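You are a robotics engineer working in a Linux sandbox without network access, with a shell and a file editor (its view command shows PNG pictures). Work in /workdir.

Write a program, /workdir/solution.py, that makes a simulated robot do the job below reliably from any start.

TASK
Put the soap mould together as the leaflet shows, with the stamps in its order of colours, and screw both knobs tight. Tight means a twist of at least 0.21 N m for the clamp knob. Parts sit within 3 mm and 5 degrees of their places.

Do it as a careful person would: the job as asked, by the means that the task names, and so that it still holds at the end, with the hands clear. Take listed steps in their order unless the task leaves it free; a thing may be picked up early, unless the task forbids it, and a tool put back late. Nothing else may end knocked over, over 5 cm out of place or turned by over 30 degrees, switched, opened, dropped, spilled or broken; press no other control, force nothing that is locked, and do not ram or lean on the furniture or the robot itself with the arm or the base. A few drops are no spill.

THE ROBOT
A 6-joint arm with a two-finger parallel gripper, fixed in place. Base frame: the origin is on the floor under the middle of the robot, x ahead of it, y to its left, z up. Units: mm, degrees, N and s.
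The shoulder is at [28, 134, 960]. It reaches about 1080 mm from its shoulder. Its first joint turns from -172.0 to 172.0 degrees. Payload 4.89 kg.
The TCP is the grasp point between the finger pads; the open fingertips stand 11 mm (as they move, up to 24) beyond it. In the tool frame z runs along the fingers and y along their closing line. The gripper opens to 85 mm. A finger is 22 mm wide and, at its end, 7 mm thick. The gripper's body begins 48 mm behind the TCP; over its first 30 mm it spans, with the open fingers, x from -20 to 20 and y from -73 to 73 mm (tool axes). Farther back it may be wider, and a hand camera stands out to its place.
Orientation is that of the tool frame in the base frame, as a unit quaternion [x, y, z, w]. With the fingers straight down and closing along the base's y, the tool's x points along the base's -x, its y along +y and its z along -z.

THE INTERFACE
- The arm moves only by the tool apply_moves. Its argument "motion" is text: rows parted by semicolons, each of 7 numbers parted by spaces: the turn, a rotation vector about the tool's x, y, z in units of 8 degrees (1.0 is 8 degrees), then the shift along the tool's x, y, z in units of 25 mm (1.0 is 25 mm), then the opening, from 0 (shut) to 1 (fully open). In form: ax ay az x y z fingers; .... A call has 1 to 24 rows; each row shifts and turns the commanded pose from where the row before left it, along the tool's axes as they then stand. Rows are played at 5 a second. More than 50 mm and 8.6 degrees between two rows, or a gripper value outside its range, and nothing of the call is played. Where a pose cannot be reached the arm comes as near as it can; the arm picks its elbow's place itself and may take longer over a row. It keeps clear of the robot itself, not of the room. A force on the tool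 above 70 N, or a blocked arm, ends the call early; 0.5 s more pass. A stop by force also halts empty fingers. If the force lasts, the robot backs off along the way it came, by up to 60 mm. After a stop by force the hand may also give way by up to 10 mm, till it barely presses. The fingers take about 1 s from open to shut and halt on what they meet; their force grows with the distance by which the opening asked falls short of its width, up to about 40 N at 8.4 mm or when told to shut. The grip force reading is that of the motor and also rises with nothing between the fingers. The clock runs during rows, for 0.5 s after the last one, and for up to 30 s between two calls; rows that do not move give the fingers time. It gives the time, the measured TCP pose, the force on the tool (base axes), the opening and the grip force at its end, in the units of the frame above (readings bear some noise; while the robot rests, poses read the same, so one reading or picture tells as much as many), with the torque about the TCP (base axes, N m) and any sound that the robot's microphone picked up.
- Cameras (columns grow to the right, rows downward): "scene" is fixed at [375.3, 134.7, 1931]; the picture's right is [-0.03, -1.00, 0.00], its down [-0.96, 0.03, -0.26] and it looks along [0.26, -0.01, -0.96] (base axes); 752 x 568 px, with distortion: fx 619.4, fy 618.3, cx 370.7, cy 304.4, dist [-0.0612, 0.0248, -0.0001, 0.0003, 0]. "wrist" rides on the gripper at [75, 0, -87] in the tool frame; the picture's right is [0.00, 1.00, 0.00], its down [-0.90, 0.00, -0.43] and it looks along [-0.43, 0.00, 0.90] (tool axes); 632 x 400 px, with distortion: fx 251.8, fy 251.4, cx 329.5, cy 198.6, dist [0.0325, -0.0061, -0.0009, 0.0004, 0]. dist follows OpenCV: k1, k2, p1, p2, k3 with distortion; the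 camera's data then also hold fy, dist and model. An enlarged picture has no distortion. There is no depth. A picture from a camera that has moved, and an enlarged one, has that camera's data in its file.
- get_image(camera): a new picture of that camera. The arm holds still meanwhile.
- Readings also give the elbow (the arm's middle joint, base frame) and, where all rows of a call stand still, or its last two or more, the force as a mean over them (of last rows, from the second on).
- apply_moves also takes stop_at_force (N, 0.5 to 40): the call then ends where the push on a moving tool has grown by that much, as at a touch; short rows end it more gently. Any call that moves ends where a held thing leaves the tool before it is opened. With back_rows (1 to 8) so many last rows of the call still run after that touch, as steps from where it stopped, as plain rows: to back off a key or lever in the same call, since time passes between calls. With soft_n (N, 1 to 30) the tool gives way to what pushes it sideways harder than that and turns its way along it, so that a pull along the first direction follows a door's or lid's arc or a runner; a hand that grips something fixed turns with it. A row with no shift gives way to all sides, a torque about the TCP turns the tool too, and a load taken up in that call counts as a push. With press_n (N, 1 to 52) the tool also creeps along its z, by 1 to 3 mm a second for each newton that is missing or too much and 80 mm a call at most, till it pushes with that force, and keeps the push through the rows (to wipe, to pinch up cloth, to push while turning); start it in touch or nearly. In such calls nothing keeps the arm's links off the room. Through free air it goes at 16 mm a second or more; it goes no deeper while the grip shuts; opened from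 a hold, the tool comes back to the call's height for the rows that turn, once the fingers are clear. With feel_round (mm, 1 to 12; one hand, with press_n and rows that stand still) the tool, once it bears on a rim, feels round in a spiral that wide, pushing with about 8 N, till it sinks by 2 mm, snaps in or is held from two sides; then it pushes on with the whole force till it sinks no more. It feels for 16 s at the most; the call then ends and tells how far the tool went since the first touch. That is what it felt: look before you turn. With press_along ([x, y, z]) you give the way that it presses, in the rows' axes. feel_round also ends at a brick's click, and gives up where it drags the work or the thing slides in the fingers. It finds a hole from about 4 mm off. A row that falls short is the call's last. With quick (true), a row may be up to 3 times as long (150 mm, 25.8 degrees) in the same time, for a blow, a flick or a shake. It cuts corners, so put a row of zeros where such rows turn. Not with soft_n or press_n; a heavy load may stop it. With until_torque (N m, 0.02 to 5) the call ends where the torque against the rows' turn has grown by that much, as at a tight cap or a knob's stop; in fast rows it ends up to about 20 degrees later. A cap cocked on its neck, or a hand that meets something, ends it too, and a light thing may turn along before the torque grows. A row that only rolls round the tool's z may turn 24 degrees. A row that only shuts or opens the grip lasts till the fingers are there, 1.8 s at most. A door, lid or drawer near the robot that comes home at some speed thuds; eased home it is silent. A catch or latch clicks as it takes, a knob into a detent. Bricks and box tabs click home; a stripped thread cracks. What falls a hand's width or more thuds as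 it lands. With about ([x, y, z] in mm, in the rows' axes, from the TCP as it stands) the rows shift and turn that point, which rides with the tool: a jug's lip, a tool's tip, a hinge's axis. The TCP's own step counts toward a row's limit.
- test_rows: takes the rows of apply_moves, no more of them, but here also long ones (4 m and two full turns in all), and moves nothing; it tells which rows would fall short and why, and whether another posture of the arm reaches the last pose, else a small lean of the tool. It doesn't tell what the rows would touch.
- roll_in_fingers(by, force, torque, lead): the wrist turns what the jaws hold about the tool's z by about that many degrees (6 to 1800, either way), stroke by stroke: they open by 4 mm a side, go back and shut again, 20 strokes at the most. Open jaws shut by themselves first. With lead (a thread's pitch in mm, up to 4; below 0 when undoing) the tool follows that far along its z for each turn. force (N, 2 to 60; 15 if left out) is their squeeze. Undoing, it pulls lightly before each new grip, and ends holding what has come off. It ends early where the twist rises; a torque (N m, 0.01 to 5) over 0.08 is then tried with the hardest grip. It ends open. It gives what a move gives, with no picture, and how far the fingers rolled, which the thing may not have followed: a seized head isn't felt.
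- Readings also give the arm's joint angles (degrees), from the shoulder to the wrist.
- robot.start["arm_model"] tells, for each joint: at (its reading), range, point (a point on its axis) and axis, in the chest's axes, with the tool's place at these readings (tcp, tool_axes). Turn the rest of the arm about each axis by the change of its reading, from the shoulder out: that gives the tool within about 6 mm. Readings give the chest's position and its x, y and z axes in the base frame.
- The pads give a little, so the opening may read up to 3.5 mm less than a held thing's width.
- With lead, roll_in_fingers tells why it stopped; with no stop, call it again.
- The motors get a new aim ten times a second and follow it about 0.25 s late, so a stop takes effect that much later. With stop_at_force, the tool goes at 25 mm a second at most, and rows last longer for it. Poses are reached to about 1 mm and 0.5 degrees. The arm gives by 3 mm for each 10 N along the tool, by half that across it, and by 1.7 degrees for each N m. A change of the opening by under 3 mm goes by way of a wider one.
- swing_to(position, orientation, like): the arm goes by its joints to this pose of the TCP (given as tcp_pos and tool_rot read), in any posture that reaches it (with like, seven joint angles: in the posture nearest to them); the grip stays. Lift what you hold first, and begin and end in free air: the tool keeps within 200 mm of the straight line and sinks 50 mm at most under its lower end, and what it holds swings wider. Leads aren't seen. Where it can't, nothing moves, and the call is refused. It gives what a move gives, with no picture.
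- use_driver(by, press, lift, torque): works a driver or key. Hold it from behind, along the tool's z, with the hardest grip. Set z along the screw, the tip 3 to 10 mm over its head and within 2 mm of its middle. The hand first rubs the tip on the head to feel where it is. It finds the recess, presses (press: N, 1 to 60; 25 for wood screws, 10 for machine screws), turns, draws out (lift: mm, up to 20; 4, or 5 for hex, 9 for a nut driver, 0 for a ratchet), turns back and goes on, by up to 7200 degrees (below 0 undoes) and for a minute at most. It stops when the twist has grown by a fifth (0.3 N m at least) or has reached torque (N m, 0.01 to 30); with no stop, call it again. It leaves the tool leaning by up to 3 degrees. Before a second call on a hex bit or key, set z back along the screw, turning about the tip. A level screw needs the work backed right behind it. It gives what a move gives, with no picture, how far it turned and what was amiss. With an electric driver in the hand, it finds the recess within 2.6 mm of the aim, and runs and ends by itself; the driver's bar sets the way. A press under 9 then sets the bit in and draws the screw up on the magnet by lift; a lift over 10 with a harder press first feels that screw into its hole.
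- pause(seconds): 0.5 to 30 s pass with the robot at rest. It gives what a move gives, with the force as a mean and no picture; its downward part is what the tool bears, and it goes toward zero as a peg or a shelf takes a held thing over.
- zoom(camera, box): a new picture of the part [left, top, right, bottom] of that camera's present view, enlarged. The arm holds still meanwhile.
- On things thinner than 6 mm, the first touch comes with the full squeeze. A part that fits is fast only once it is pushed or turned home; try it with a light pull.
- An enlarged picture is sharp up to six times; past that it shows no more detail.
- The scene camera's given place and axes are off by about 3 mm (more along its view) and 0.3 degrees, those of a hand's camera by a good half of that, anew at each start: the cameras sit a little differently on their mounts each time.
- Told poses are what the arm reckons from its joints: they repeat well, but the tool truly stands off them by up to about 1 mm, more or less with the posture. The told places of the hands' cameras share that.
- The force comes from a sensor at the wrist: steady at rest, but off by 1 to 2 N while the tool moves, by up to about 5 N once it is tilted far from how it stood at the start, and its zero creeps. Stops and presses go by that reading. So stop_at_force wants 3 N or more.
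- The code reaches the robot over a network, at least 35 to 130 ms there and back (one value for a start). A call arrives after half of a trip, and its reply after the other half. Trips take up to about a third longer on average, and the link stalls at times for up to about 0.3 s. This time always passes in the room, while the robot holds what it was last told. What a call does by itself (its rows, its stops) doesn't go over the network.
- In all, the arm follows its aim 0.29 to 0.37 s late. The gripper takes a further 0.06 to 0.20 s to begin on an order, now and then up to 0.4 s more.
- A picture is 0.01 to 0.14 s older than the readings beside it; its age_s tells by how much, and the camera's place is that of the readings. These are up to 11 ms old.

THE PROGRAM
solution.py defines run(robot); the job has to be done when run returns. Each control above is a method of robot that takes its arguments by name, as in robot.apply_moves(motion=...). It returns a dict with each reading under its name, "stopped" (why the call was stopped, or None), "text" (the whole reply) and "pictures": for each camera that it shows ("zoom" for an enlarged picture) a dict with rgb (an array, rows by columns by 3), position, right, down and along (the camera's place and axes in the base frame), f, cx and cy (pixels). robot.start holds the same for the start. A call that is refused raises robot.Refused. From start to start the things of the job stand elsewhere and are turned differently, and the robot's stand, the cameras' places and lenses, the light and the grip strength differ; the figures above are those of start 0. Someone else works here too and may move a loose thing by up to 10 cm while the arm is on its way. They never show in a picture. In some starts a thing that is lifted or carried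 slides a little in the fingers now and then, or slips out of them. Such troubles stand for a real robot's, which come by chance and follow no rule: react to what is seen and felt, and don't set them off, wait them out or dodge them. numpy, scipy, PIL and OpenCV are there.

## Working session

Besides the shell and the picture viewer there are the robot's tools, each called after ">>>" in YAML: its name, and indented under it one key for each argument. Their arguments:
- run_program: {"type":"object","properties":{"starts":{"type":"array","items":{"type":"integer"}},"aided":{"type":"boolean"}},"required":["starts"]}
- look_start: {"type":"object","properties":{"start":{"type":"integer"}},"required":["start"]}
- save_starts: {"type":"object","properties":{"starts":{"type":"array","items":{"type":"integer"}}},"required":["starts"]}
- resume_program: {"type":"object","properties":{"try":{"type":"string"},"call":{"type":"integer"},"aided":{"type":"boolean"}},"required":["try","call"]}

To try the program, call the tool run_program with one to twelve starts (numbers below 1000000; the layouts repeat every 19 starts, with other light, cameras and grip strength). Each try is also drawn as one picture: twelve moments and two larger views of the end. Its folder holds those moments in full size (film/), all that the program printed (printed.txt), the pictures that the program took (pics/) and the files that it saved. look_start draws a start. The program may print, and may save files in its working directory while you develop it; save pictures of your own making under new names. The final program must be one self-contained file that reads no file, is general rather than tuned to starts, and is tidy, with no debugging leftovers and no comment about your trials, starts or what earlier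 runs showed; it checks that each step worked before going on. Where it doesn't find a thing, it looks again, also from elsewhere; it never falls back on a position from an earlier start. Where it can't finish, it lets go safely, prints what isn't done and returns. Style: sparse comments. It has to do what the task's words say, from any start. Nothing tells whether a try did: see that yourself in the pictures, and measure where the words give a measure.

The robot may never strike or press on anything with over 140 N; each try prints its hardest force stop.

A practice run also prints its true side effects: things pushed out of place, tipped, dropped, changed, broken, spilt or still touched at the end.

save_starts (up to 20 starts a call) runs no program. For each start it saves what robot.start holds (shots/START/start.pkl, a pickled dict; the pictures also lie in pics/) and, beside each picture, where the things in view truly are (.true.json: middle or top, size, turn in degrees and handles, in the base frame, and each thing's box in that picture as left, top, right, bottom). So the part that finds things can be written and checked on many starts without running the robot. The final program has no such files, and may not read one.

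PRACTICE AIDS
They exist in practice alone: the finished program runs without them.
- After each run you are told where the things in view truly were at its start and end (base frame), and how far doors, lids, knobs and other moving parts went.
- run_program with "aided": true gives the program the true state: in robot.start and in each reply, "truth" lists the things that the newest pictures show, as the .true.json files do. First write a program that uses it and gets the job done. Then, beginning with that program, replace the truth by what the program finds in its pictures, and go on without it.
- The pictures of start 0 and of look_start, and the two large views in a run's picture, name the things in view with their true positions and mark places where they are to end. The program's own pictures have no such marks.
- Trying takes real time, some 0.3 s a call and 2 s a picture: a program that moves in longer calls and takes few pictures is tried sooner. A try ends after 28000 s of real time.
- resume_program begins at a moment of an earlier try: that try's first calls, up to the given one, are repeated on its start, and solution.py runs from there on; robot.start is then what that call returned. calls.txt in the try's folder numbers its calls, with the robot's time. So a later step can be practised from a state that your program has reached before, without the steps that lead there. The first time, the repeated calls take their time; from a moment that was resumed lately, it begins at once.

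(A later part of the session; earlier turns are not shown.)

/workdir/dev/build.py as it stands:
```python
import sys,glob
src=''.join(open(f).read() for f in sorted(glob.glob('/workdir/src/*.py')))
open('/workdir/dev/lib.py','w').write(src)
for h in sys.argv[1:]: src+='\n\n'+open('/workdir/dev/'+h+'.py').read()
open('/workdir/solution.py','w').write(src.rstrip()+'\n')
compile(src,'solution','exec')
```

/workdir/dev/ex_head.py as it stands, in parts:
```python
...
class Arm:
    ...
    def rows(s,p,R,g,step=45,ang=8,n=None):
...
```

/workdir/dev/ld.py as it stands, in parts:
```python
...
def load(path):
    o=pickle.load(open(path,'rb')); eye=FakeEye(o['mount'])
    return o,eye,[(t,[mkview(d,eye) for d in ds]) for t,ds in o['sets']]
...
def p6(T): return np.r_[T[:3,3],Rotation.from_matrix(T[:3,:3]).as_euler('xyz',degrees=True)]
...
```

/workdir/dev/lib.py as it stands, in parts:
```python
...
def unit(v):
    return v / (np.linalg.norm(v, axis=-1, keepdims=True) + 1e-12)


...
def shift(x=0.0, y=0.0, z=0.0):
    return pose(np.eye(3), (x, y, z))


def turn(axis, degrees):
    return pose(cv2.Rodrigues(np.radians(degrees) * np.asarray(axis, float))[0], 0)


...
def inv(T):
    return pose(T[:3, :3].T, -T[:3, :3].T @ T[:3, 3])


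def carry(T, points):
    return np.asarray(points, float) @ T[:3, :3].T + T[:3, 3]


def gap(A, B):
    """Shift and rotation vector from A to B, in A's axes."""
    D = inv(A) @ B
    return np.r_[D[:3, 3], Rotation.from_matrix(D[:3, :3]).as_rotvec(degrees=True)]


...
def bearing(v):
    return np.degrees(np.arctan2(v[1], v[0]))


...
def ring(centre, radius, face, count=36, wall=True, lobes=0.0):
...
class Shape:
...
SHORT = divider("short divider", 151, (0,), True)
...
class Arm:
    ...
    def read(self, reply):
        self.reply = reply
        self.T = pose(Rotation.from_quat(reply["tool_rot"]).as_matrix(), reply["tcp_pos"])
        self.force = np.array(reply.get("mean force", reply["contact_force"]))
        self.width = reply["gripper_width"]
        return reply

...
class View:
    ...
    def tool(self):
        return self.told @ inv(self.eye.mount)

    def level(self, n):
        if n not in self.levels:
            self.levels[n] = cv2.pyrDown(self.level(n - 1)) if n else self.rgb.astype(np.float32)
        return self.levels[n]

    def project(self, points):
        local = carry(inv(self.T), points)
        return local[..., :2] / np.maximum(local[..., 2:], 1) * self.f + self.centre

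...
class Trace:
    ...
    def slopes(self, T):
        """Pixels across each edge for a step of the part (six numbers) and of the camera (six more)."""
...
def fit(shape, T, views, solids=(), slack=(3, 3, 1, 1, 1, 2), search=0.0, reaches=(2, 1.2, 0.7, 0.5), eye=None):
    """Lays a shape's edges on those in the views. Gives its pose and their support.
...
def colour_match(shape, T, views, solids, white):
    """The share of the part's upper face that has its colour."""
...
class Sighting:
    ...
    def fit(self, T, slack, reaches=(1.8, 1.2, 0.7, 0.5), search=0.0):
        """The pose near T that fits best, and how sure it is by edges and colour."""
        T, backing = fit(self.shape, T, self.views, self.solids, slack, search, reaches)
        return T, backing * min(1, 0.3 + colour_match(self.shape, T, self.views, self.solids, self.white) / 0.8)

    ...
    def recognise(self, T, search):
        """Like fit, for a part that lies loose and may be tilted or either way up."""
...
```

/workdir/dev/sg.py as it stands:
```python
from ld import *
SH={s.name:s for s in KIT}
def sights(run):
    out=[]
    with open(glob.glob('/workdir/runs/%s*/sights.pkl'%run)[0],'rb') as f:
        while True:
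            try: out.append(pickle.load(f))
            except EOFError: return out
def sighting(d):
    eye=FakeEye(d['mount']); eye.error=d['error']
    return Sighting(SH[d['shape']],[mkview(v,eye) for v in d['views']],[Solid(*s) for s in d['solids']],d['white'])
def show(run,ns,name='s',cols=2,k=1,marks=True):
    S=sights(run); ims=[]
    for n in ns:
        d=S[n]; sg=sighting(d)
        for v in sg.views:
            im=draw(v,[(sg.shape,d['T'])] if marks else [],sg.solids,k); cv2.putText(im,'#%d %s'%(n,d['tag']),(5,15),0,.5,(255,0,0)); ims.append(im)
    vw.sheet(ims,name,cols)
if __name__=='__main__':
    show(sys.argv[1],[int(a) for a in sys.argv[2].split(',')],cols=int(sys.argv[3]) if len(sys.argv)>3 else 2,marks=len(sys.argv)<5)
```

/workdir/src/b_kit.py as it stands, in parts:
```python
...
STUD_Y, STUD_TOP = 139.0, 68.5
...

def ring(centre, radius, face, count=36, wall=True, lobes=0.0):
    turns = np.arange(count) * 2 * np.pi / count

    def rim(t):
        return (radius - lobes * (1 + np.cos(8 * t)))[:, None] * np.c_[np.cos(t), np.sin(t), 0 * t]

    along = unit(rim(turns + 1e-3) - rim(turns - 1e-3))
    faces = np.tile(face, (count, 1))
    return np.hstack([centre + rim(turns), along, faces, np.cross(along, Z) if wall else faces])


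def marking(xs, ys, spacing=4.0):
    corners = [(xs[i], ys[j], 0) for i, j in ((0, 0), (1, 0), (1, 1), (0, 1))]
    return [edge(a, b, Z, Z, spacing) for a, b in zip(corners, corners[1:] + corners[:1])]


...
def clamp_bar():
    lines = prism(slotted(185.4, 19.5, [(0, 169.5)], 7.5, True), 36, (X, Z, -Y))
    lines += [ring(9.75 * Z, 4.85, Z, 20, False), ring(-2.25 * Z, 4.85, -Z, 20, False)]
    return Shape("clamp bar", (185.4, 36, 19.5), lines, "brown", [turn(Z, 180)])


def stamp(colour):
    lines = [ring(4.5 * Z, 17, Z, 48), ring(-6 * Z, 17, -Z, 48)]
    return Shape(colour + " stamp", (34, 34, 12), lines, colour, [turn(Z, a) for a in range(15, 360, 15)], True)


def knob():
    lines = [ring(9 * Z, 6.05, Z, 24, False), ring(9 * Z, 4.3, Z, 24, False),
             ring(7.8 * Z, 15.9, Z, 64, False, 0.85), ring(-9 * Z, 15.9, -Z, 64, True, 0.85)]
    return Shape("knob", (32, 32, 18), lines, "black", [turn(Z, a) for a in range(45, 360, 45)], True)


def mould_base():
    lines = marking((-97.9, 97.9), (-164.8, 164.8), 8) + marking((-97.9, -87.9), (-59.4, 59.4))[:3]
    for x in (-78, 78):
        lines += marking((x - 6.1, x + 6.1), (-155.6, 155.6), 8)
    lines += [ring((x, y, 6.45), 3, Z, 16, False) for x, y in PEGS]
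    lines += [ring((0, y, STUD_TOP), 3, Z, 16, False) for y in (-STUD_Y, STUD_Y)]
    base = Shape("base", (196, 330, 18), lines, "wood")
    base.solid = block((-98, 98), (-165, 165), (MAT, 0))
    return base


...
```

```bash
cd /workdir; cat > dev/lg.sh <<'EOF'
#!/bin/bash
# usage: lg.sh RUN [from-pattern] [to-pattern]
sed -n "/${2:-.}/,${3:+/$3/}${3:-$}p" /dev/null 2>/dev/null
f=$(ls -d /workdir/runs/$1* | head -1)/log.txt
awk -v a="${2:-.}" -v b="${3:-NEVERMATCH}" '$0~a{p=1} p&&$0~b{exit} p' $f | sed 's/{.stopped.: "stopped in row \([0-9]*\): the force on the tool changed[^}]*}/row\1/; s/  */ /g' | cut -c1-${W:-190}
EOF
chmod +x dev/lg.sh; W=330 dev/lg.sh 020
```

```text
 0 540.1 PLACE 13 short divider
 4 547.7 inspect#0 short divider [-60.2 341.2 3. 0.7 0.1 0. ] [-0.1 0.3 0.3] 0.96
 4 547.7 plan final c0.1 play 14 tool [ -30.1 340.8 31.3 179.3 -0.1 -180. ] -> [ 30.1 0. 48.3 -180. -0.1 180. ]
 7 552.0 pick#1 [ 0.3 -0.1 -0.3 0. 0.2 -0.1] 0.94
 15 560.9 measure_hold#2 [-0.1 -0.8 0.3 0.3 0.2 0. ] 0.91
 18 564.7 measure_hold#3 [ 0. 0. -0.3 -0. -0.2 0.1] 0.75
 21 573.4 push True [ 0.3 -0.1 0.3] F [-0.5 0.6 5.7] w 4.0
 25 576.7 advance#4 [ 0. -0.5 0.3 0.3 -0.1 -0.1] 0.92
 25 576.7 PLACE 14 short divider
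 29 583.1 inspect#5 short divider [-60. 380.1 2.7 0.8 -0. 0. ] [0.1 0. 0.2] 0.96
 29 583.1 plan final c0.1 play 14 tool [ -30. 379.7 31.1 179.2 0. -180. ] -> [ 30.1 60. 48.3 -180. -0.1 180. ]
 32 587.3 pick#6 [-0.1 0.1 -0.1 -0. 0.1 -0. ] 0.94
 43 601.5 measure_hold#7 [-0. -0.8 0.4 0.3 0.1 -0. ] 0.91
 46 605.4 measure_hold#8 [-0. 0. -0.2 -0. -0.2 0.1] 0.92
 49 611.2 apply_moves row11 F [0.2, 0.5, 1.0] w 4.0 19.5 z 815.0
 49 613.9 push True [-0.1 -0.7 0.6] F [-0.7 0.6 5.8] w 4.0
 53 616.9 advance#9 [ 0. 0. 0.2 -0. -0.1 -0. ] 0.92
 53 616.9 PLACE 15 short divider
 57 622.5 inspect#10 short divider [-60.1 418.8 2.7 0.8 -0. 0. ] [ 0. -0.2 0.3] 0.95
 57 622.5 plan final c0.1 play 14 tool [ -30.1 418.5 31.1 179.2 0. -180. ] -> [ 30.1 -60. 48.3 -180. -0.1 180. ]
 60 626.6 pick#11 [ 0.2 0.4 -0.2 -0. 0.1 -0. ] 0.87
 70 638.4 measure_hold#12 [-0.1 -0.8 0.2 0.3 0.4 -0. ] 0.91
 73 642.9 measure_hold#13 [-0. -0. -0.3 -0. -0.3 -0. ] 0.92
 76 651.6 push True [ 0.4 -0.3 0.5] F [-0.9 0.3 7.7] w 4.0
 80 654.9 advance#14 [ 0. -0.1 0.3 0.1 -0.1 0. ] 0.92
 80 654.9 PLACE 16 clamp bar
 86 660.2 inspect#15 clamp bar [ 0.2 -350. -7.1 0. -0.1 180. ] [-0.4 -0.1 0.4] 0.97
 86 660.2 plan final c0.1 play 14 tool [ 0.3 -349.9 16.4 -180. -0.1 180. ] -> [ 0.1 139. 65.6 -180. -0.1 180. ]
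 89 663.1 pick#16 [-0.1 0.1 0.1 -0. 0.5 -0. ] 0.95
 100 676.6 measure_hold#17 [-0.5 -0.8 -0.2 0.1 0.1 -0.1] 0.89
 103 680.7 measure_hold#18 [ 0. -0.2 0. 0. 0.1 -0.2] 0.90
 108 689.4 push True [ 0.2 -0.1 0.6] F [-1.1 0.2 6.6] w 36.0
 112 692.7 advance#19 [-0.1 0.1 0.7 -0.1 0.5 -0. ] 0.95
 112 692.7 PLACE 17 clamp bar
 118 699.0 inspect#20 clamp bar [ 0.1 -415.8 -7.2 -0.2 -0. 0. ] [0.2 0.1 0.2] 0.98
 118 699.0 plan final c0.1 play 14 tool [ 0.1 -415.7 16.3 -179.8 0. -180. ] -> [ 0.1 -139. 65.7 -180. -0.1 180. ]
 121 701.8 pick#21 [-0.2 -0. 0.4 0. -0.5 -0. ] 0.95
 132 715.4 measure_hold#22 [ 0.2 -0.8 -0.3 0.1 0.2 -0. ] 0.89
 135 718.5 measure_hold#23 [ 0.4 -0.2 -0.2 0. 0.2 -0.2] 0.90
 140 724.5 apply_moves row11 F [-0.9, -0.1, 2.5] w 36.0 22.5 z 832.6
 140 727.5 push True [0.5 0. 0.3] F [-1.6 0.5 7.2] w 36.0
 144 730.4 advance#24 [-0.1 0. -0.1 -0. -0. 0.1] 0.94
 144 730.4 PLACE 18 knob
 148 736.1 inspect#25 knob [ 67.2 -483.8 -17.3 -2.2 0.4 24.1] [ 0.3 -0. 0.1] 0.91
 148 736.1 plan final c0.1 play 14 tool [ 67.1 -483.1 0.3 -179.6 2.2 114.1] -> [ 0.1 139. 78.5 -180. -0.1 180. ]
 150 738.9 pick#26 [-0. -0.3 -0. 0. -0. -0. ] 0.85
 159 750.8 measure_hold#27 [ 0.2 -0.8 -0.5 0.1 -0.3 0. ] 0.67
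 159 750.8 measure_hold#28 [ 0.5 -0.1 -0.7 0. -0.6 0. ] 0.82
 161 759.9 measure_hold#29 [ 0.2 -0. -0.2 0. -0.1 -0. ] 0.79
 161 759.9 measure_hold#30 [ 0. 0. 0.7 -0. -0.7 -0. ] 0.82
 166 770.4 apply_moves row5 F [0.9, 0.0, 0.9] w 29.5 22.6 z 861.2
 170 783.7 push False [ 0.9 -0.8 3.5] F [-1.4 -2.4 12.9] w 29.5
 173 787.4 measure_hold#31 [-0.3 -0.1 0.5 0. -0.2 0. ] 0.81
 178 793.2 apply_moves row5 F [0.8, -0.3, 0.6] w 29.5 22.7 z 861.3
 180 799.3 apply_moves {} F [-1.0, -2.9, 14.9] w 29.5 22.5 z 861.1
 182 805.3 apply_moves {} F [-1.4, -2.6, 15.3] w 29.5 22.5 z 861.1
 182 806.8 push False [ 0.6 -0.6 4.3] F [-1.5 -2.7 14.9] w 29.5
 185 810.5 measure_hold#32 [ 0.1 0. 0. 0. -0.6 0. ] 0.84
 190 816.3 apply_moves row5 F [0.5, 0.1, 0.9] w 29.5 22.8 z 861.3
 192 822.4 apply_moves {} F [-1.2, -2.5, 14.9] w 29.5 22.8 z 861.0
 194 828.4 apply_moves {} F [-1.5, -2.3, 15.3] w 29.5 22.8 z 861.0
 194 829.9 push False [ 1. -0.2 4.2] F [-1.7 -2.6 15.2] w 29.5
 195 831.7 TROUBLE the knob does not go in
 199 839.7 measure_hold#33 [ 0. -0. 0. -0. -0.3 0. ] 0.83
 210 854.8 inspect#34 knob [ -90.9 -574. -17.3 -2.1 0.4 1. ] [-0.1 0.8 0.6] 0.90
 210 854.8 plan final c0.1 play 14 tool [ -90.8 -573.3 0.2 -178.3 1.2 136. ] -> [ 0.1 139. 78.5 -180. -0.1 180. ]
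 212 857.8 pick#35 [ 0.1 -0.1 -0. 0. -0. -0. ] 0.88
 219 866.9 measure_hold#36 [-0.2 -1. -0.3 0.2 -0.2 0. ] 0.73
 219 866.9 measure_hold#37 [ 0. -0.1 -0. 0. 0.3 -0. ] 0.83
 221 876.5 measure_hold#38 [-0.1 -0. 0.1 0. 0.1 0. ] 0.83
 226 882.2 apply_moves row5 F [0.8, 0.5, 0.3] w 29.5 22.7 z 861.4
 228 888.3 apply_moves {} F [-2.3, -1.9, 14.8] w 29.5 22.1 z 861.5
 230 895.9 push True [ 2.3 -0.4 -2.6] F [ 4.7 -0.2 0.2] w 29.5
 231 895.9 roll_in_fingers {} F [0.2, -0.2, -0.8] w 44.8 0.1 z 851.3
 232 964.0 roll_in_fingers {} F [0.1, 0.1, -0.4] w 44.8 0.1 z 848.3
 233 1032.7 roll_in_fingers {'stopped': 'the twist at the wrist rose to the torque asked for'} F [0.6, -0.1, -0.5] w 44.8 0.1 z 846.7 xes: [[1.0, 0.0, 0.0], [0.0, 1.0, 0.0], [0.0, 0.0, 1.0]] fingers rolled: 521.0 strokes: 6 stopped: the twist at the wrist rose to the torque asked for
 236 1088.6 advance#39 [ 0.2 0. 0.1 0.7 -1.3 -0.8] 0.89
 236 1088.6 PLACE 19 knob
 240 1093.9 inspect#40 knob [ 66.1 -309.8 -8.2 0.1 -0.1 -0.6] [-4.2 0.1 2.3] 0.88
 240 1093.9 plan final c0.0 play 14 tool [ 66.1 -309.9 9.4 179.9 -0. 134.4] -> [ 0.1 -139. 78.6 -180. -0.1 180. ]
 242 1096.4 pick#41 [ 0. -0.1 -0. 0. -0. -0. ] 0.82
 250 1106.6 measure_hold#42 [-0.5 -0.9 0.2 0.1 -0.5 0. ] 0.78
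 250 1106.6 measure_hold#43 [-0.4 -0.1 0.7 0. 0.1 -0. ] 0.84
 252 1113.0 measure_hold#44 [-0.1 0. 0.2 -0. -0. 0. ] 0.85
 257 1118.8 apply_moves row5 F [0.7, -0.3, 1.5] w 29.5 22.7 z 861.2
 259 1124.9 apply_moves {} F [-0.8, -0.5, 16.3] w 29.5 23.0 z 860.9
 261 1132.5 push True [ 1.9 -0.3 -2.3] F [5.6 0. 0.6] w 29.5
 262 1132.5 roll_in_fingers {} F [-0.1, -0.6, 0.0] w 44.8 0.0 z 851.2
 263 1199.8 roll_in_fingers {} F [-0.4, 0.2, -0.3] w 44.8 0.1 z 848.7
 264 1268.5 roll_in_fingers {'stopped': 'the twist at the wrist rose to the torque asked for'} F [0.5, 0.1, -0.1] w 44.8 0.0 z 847.7 xes: [[1.0, 0.0, 0.0], [0.0, 1.0, 0.0], [0.0, 0.0, 1.0]] fingers rolled: 478.0 strokes: 5 stopped: the twist at the wrist rose to the torque asked for
 267 1315.2 advance#45 [-0.5 -0.6 0.3 0.2 0.2 0.1] 0.76
```

View /workdir/runs/020_start29/film.png

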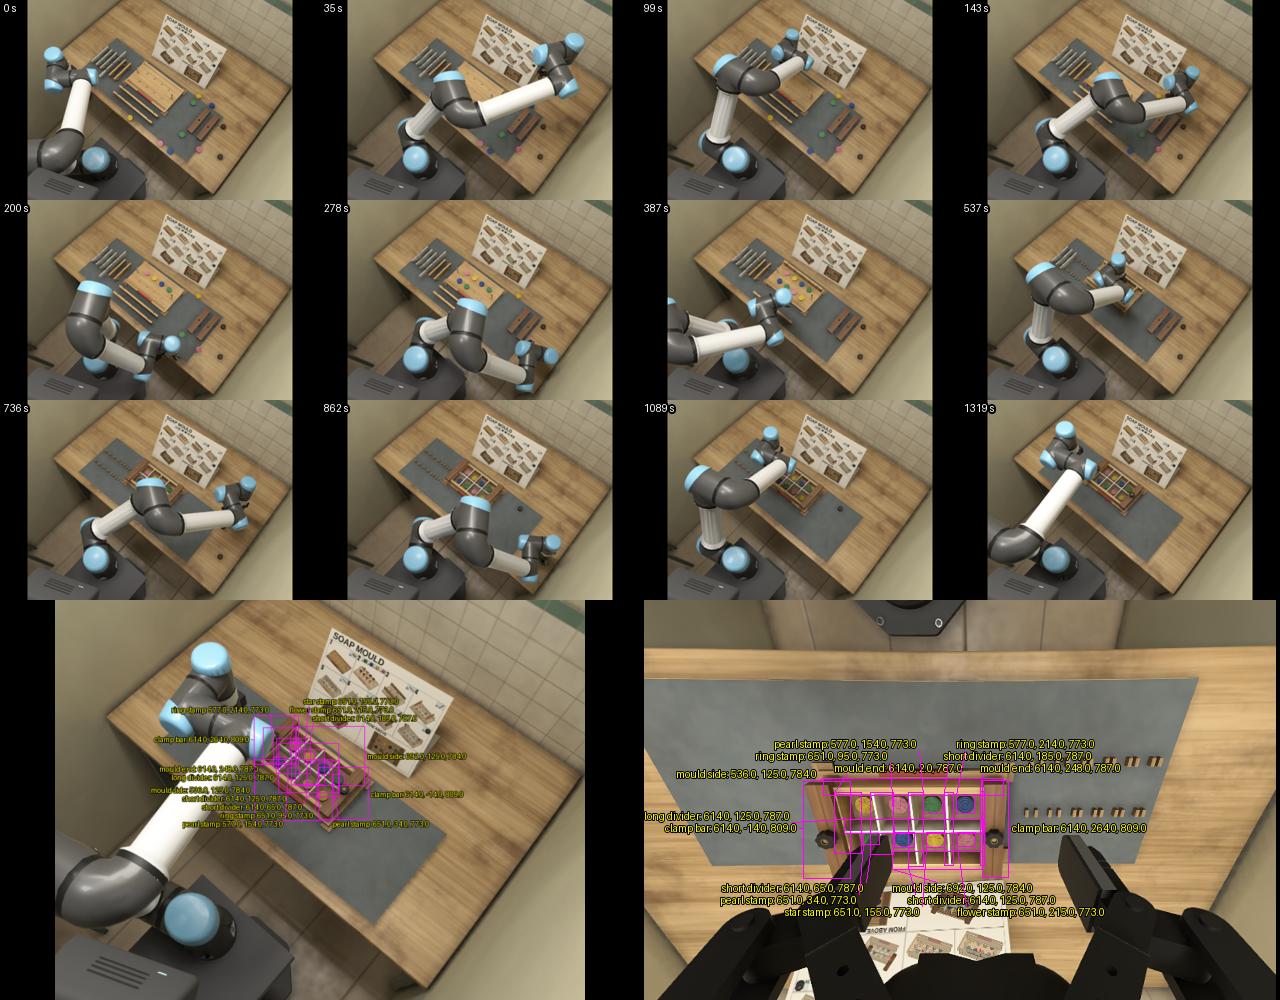

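```bash
cd /workdir
cat > dev/tmp.py <<'EOF'
from sg import *
S=sights('020')
for n in (27,28,29,30,31,32,33,36,37,38,42,43,44):
    d=S[n]; sg=sighting(d); tool=sg.views[0].tool
    print(n,len(sg.views),p6(inv(tool)@d['T0']),p6(inv(tool)@d['T']))
show('020',[26,27,30,42,44,45],cols=2)
EOF
./py dev/tmp.py
```

```text
27 1 [ -0.27  -0.    17.39 180.     0.   180.  ] [  -0.43   -0.79   17.91 -179.86    0.31  180.  ]
28 1 [  -4.95   -0.66   23.51 -179.94   -4.97 -179.97] [  -5.41   -0.77   24.21 -179.93   -4.34 -179.98]
29 1 [  -5.41   -0.77   24.21 -179.93   -4.34 -179.98] [  -5.59   -0.82   24.47 -179.9    -4.21 -179.97]
30 1 [  -3.36   -0.81   22.16 -179.91    1.42 -179.99] [  -3.37   -0.79   21.43 -179.92    2.14 -179.98]
31 1 [  -3.37   -0.79   21.43 -179.92    2.14 -179.98] [  -3.     -0.84   20.92 -179.92    2.38 -179.98]
32 1 [  -3.     -0.84   20.92 -179.92    2.38 -179.98] [  -3.1    -0.8    20.88 -179.91    3.03 -179.99]
33 1 [  -3.1    -0.8    20.88 -179.91    3.03 -179.99] [  -3.13   -0.84   20.87 -179.92    3.32 -179.99]
36 1 [ -0.73   0.    17.85 180.     0.   180.  ] [  -0.57   -1.02   18.12 -179.83    0.23  179.99]
37 1 [  -3.23   -0.92   20.77 -179.88    4.53 -179.99] [  -3.27   -0.98   20.81 -179.86    4.21 -179.99]
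38 1 [  -3.27   -0.98   20.81 -179.86    4.21 -179.99] [  -3.21   -1.01   20.76 -179.84    4.09 -179.99]
42 1 [ -0.21   0.    17.45 180.     0.   180.  ] [   0.3    -0.86   17.26 -179.88    0.53  179.99]
43 1 [  -3.58   -0.74   21.38 -179.92    5.46 -180.  ] [  -3.11   -0.84   20.74 -179.91    5.33 -180.  ]
44 1 [  -3.11   -0.84   20.74 -179.91    5.33 -180.  ] [  -2.98   -0.83   20.55 -179.93    5.37  179.99]
```

View /workdir/v/s.png

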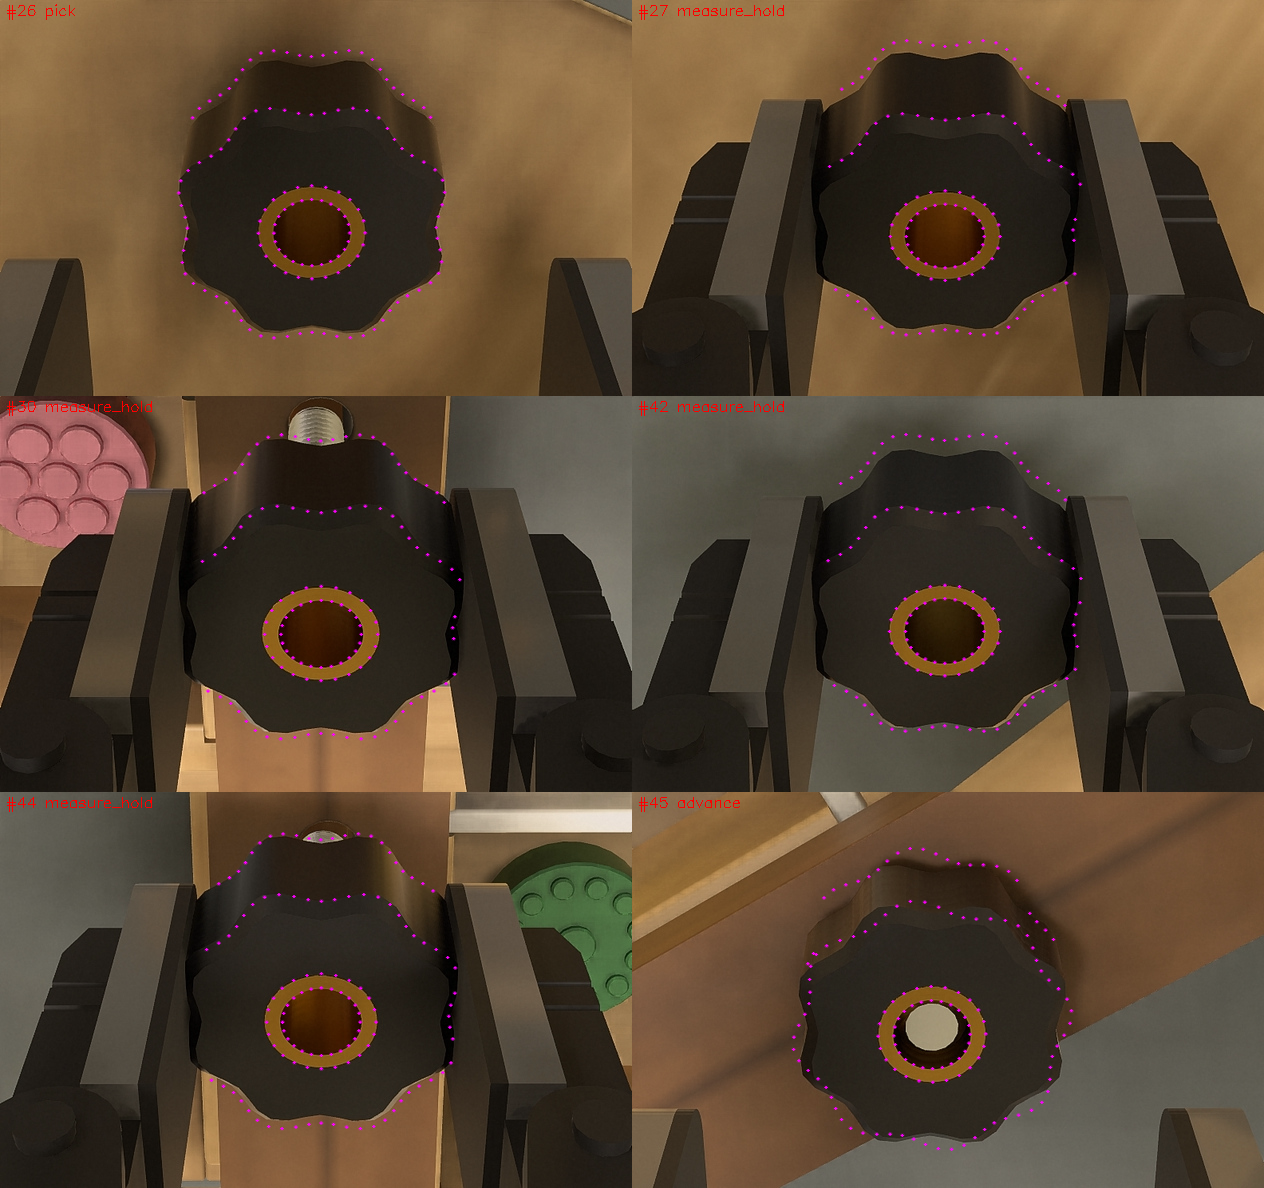

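```bash
cd /workdir; cat > dev/tmp.py <<'EOF'
from sg import *
S=sights('020')
st=pickle.load(open('runs/020_start29/state18.pkl','rb')); M=st['mould']; F=shift(*M[:3,3])@turn(Z,bearing(M[:3,0]))
RING=Shape('r',(32,32,18),[ring(9*Z,6.05,Z,48,False),ring(9*Z,4.3,Z,48,False)],'black',[],True)
rs=np.arange(13,17.01,.1); zs=np.arange(-10,11.01,.1); tot=0
for grp,floor in (((25,26),-27),((34,35),-27),((40,41),-18)):
    sgs=[sighting(S[n]) for n in grp]; views=sum([s.views for s in sgs],[])
    T=S[grp[0]]['T']; T=shift(*T[:3,3])@turn(Z,bearing(T[:3,0]))
    T,b=fit(RING,T,views,(),(3,3,3,.01,.01,.01)); print(p6(inv(F)@T),b,floor)
    for v in views:
        g=cv2.GaussianBlur(v.level(0),(0,0),1.0); m=np.sqrt((cv2.Sobel(g,-1,1,0)**2+cv2.Sobel(g,-1,0,1)**2).sum(2))/8/(g.mean(2)+40); m=m**2/(m**2+.02**2)
        eye=carry(inv(T),v.T[:3,3]); a0=np.arctan2(eye[1],eye[0]); rows=[]
        for side in (0,np.pi):
            t=a0+side+np.linspace(-.8,.8,60)
            R=rs[None,:,None]-.85*(1+np.cos(8*t)); P=np.stack(np.broadcast_arrays(R*np.cos(t),R*np.sin(t),zs[:,None,None]),-1)
            u=v.project(carry(T,P)).astype(np.float32); c=cv2.remap(m,u[...,0].reshape(-1,60),u[...,1].reshape(-1,60),1).mean(1).reshape(len(zs),len(rs)); rows.append(c)
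        tot=tot+np.hstack(rows)
im=cv2.resize((tot/tot.max()*255).astype(np.uint8)[::-1],None,fx=4,fy=4,interpolation=0); im=cv2.cvtColor(im,cv2.COLOR_GRAY2BGR)
for z in range(-10,12): cv2.putText(im,str(z),(0,int((11-z)*40)+5),0,.35,(0,255,255))
for k in (0,1):
    for r in range(13,18): cv2.putText(im,str(r),(int((r-13)*40)+k*164-4,420),0,.35,(0,255,0))
cv2.imwrite('v/s.png',im)
EOF
./py dev/tmp.py
```

```text
[  67.11 -483.48  -17.12   -0.     -0.     24.12] 0.9663444857053638 -27
[ -90.82 -573.64  -17.25   -0.     -0.      1.02] 0.9663444857053638 -27
[  66.07 -309.87   -7.95    0.      0.     -0.57] 0.9663444857053638 -18
```

View /workdir/v/s.png

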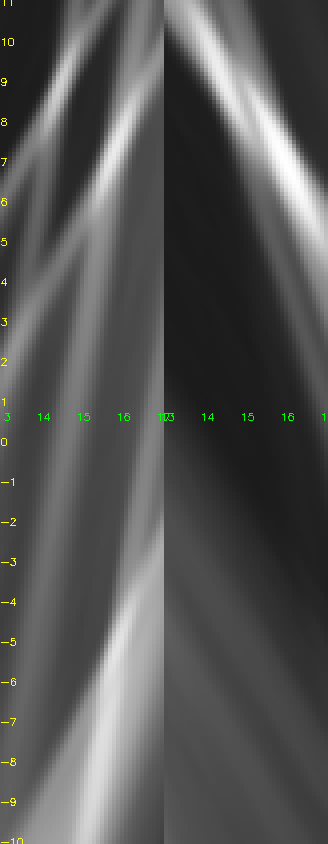

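```bash
cd /workdir; python - <<'EOF'
s=open('src/b_kit.py').read()
a=s.index('def ring('); b=s.index('def marking(')
s=s[:a]+'''def ring(centre, radius, slopes=(90, 90), count=24, lobes=0.0):
    """A round edge between two faces whose normals rise by these slopes."""
    turns = np.arange(count) * 2 * np.pi / count

    def rim(t):
        return (radius - lobes * (1 + np.cos(8 * t)))[:, None] * np.c_[np.cos(t), np.sin(t), 0 * t]

    along = unit(rim(turns + 1e-3) - rim(turns - 1e-3))
    normals = [np.cos(slope) * np.cross(along, Z) + np.sin(slope) * Z for slope in np.radians(slopes)]
    return np.hstack([centre + rim(turns), along, *normals])


'''+s[b:]
s=s.replace("[ring(9.75 * Z, 4.85, Z, 20, False), ring(-2.25 * Z, 4.85, -Z, 20, False)]","[ring(9.75 * Z, 4.85), ring(-2.25 * Z, 4.85, (-90, -90))]")
s=s.replace("[ring(4.5 * Z, 17, Z, 48), ring(-6 * Z, 17, -Z, 48)]","[ring(4.5 * Z, 17, (90, 0), 48), ring(-6 * Z, 17, (-90, 0), 48)]")
a=s.index('    lines = [ring(9 * Z, 6.05'); b=s.index('    return Shape("knob"')
s=s[:a]+'''    lines = [ring(9 * s * Z, radius, (90 * s, 90 * s)) for s in (1, -1) for radius in (6.05, 4.3)]
    lines += [ring(z * Z, radius, slopes, 64, 0.85) for z, radius, slopes in (
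        (8.9, 14.4, (90, 45)), (7.3, 15.8, (45, 0)), (-4.7, 15.8, (0, -45)), (-6.3, 14.4, (-45, -90)))]
'''+s[b:]
s=s.replace("ring((x, y, 6.45), 3, Z, 16, False)","ring((x, y, 6.45), 3, count=16)").replace("ring((0, y, STUD_TOP), 3, Z, 16, False)","ring((0, y, STUD_TOP), 3, count=16)")
open('src/b_kit.py','w').write(s)
EOF
grep -n "ring(" src/*.py | grep -v bearing; python dev/build.py log
cat > dev/tmp.py <<'EOF'
from sg import *
S=sights('020')
print('knob')
for ns,h in (((27,29,31,32,33),[-.27,0,17.39]),((36,38),[-.73,0,17.85]),((42,44),[-.21,0,17.45])):
  for n in ns:
    sg=sighting(S[n]); tool=sg.views[0].tool; H=shift(*h)@turn(Y,180)
    T,s=sg.fit(tool@H,(1.5,.4,1.5,.4,2,.4)); print(n,p6(inv(tool)@T),round(s,2))
for n in (25,34,40,26,35,41):
    sg=sighting(S[n]); T,s=sg.recognise(S[n]['T'],4); print(n,gap(S[n]['T'],T),round(s,2),'flipped %.2f'%sg.fit(T@turn(X,180),(2,2,2,2,2,8))[1])
print('short')
S=sights('019')
for n in (67,68,70,72,76,77,79,81,83,86,87,89,91,93):
    sg=sighting(S[n]); tool=sg.views[0].tool; H=shift(30,-.8,28.3)@turn(Y,180)
    T,b=fit(SHORT,tool@H,sg.views,sg.solids,(8,.4,8,.4,8,.4)); print(n,p6(inv(tool)@T),round(b,2),round(colour_match(SHORT,T,sg.views,sg.solids,sg.white),2), [round(v.f) for v in sg.views])
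rs=np.arange(14.5,18.51,.1); zs=np.arange(-8,8.01,.1); tot=0
for n in range(40):
    d=S[n]
    if d['tag'] not in('inspect','pick'): continue
    T=d['T']
    if n>0 and abs(T[2,2])<.995: continue
    for v in sighting(d).views:
        g=cv2.GaussianBlur(v.level(0),(0,0),1.0); m=np.sqrt((cv2.Sobel(g,-1,1,0)**2+cv2.Sobel(g,-1,0,1)**2).sum(2))/8/(g.mean(2)+40); m=m**2/(m**2+.04**2)
        eye=carry(inv(T),v.T[:3,3]); a0=np.arctan2(eye[1],eye[0]); rows=[]
        for side in (0,np.pi/2,np.pi):
            t=a0+side+np.linspace(-.6,.6,60)
            R=rs[None,:,None]; P=np.stack(np.broadcast_arrays(R*np.cos(t),R*np.sin(t),zs[:,None,None]),-1)
            u=v.project(carry(T,P)).astype(np.float32); c=cv2.remap(m,u[...,0].reshape(-1,60),u[...,1].reshape(-1,60),1).mean(1).reshape(len(zs),len(rs)); rows.append(c)
        tot=tot+np.hstack(rows)
im=cv2.resize((tot/tot.max()*255).astype(np.uint8)[::-1],None,fx=4,fy=4,interpolation=0); im=cv2.cvtColor(im,cv2.COLOR_GRAY2BGR)
for z in range(-8,9): cv2.putText(im,str(z),(0,int((8-z)*40)+5),0,.35,(0,255,255))
for k in (0,1,2):
    for r in range(15,19): cv2.putText(im,str(r),(int((r-14.5)*40)+k*164-4,320),0,.35,(0,255,0))
cv2.imwrite('v/s.png',im)
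EOF
./py dev/tmp.py
```

```text
src/b_kit.py:28:def ring(centre, radius, slopes=(90, 90), count=24, lobes=0.0):
src/b_kit.py:91:    lines += [ring(9.75 * Z, 4.85), ring(-2.25 * Z, 4.85, (-90, -90))]
src/b_kit.py:96:    lines = [ring(4.5 * Z, 17, (90, 0), 48), ring(-6 * Z, 17, (-90, 0), 48)]
src/b_kit.py:101:    lines = [ring(9 * s * Z, radius, (90 * s, 90 * s)) for s in (1, -1) for radius in (6.05, 4.3)]
src/b_kit.py:102:    lines += [ring(z * Z, radius, slopes, 64, 0.85) for z, radius, slopes in (
src/b_kit.py:111:    lines += [ring((x, y, 6.45), 3, count=16) for x, y in PEGS]
src/b_kit.py:112:    lines += [ring((0, y, STUD_TOP), 3, count=16) for y in (-STUD_Y, STUD_Y)]
knob
27 [   1.18   -0.84   16.38 -179.87   -2.61  180.  ] 0.95
29 [   1.16   -0.83   16.42 -179.86   -2.6  -179.99] 0.93
31 [   1.16   -0.85   16.42 -179.87   -2.57 -180.  ] 0.94
32 [   1.16   -0.85   16.4  -179.88   -2.53 -179.99] 0.94
33 [   1.16   -0.87   16.39 -179.88   -2.51  179.99] 0.94
36 [   0.71   -0.99   16.82 -179.55   -1.8  -179.93] 0.94
38 [   0.71   -0.99   16.81 -179.58   -1.69 -179.92] 0.95
42 [   0.86   -0.86   16.66 -179.79   -0.43 -179.96] 0.94
44 [   0.87   -0.87   16.67 -179.79   -0.46 -179.95] 0.93
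25 [ 0.08  0.37  0.04  2.24 -0.55 -0.04] 0.95 flipped 0.85
34 [ 0.09  0.35  0.04  2.14 -0.63  0.01] 0.97 flipped 0.75
40 [-0.04  0.02  0.16  0.09 -0.02  0.18] 0.96 flipped 0.76
26 [ 0.07  0.41  0.15  1.79 -1.23 44.8 ] 0.94 flipped 0.76
35 [ 0.03  0.35  0.04  1.82 -1.17 45.08] 0.94 flipped 0.77
41 [ 0.02 -0.04 -0.1  -0.01  0.07  0.22] 0.93 flipped 0.75
short
67 [  30.9    -0.87   27.25 -179.98   -0.2  -179.96] 0.92 0.73 [693, 688]
68 [  30.37   -0.87   28.52 -179.98    0.56 -179.95] 0.92 0.36 [691, 686]
70 [  30.66   -0.86   18.24  179.99  -10.49 -179.96] 0.9 0.56 [597, 589]
72 [  31.97   -0.88   20.52  179.95   -5.2  -179.95] 0.82 0.67 [695, 688]
76 [  31.19   -0.89   27.23 -179.97   -0.03 -179.93] 0.92 0.73 [693, 688]
77 [  30.84   -0.87   28.36 -179.98    0.89 -179.98] 0.92 0.33 [693, 687]
79 [  30.05   -0.86   15.84  179.99   -8.81 -179.96] 0.88 0.75 [585, 578]
81 [  34.65   -0.78    4.84 -179.98  -21.35  179.85] 0.9 0.42 [713, 709]
83 [ 30.29  -0.8    8.53 179.99 -14.46 180.  ] 0.87 0.62 [714, 706]
86 [  31.41   -0.93   26.6  -179.96   -0.03 -179.96] 0.92 0.73 [687, 682]
87 [  30.48   -0.91   27.82 -179.96    0.51 -179.96] 0.92 0.36 [686, 680]
89 [  31.05   -0.89   20.09  180.     -7.85 -179.96] 0.92 0.53 [586, 580]
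91 [  31.25   -0.85   12.53  179.99  -12.53 -179.95] 0.88 0.33 [711, 707]
93 [  32.6    -0.81   15.58  179.95  -16.19 -179.94] 0.92 0.27 [708, 702]
```

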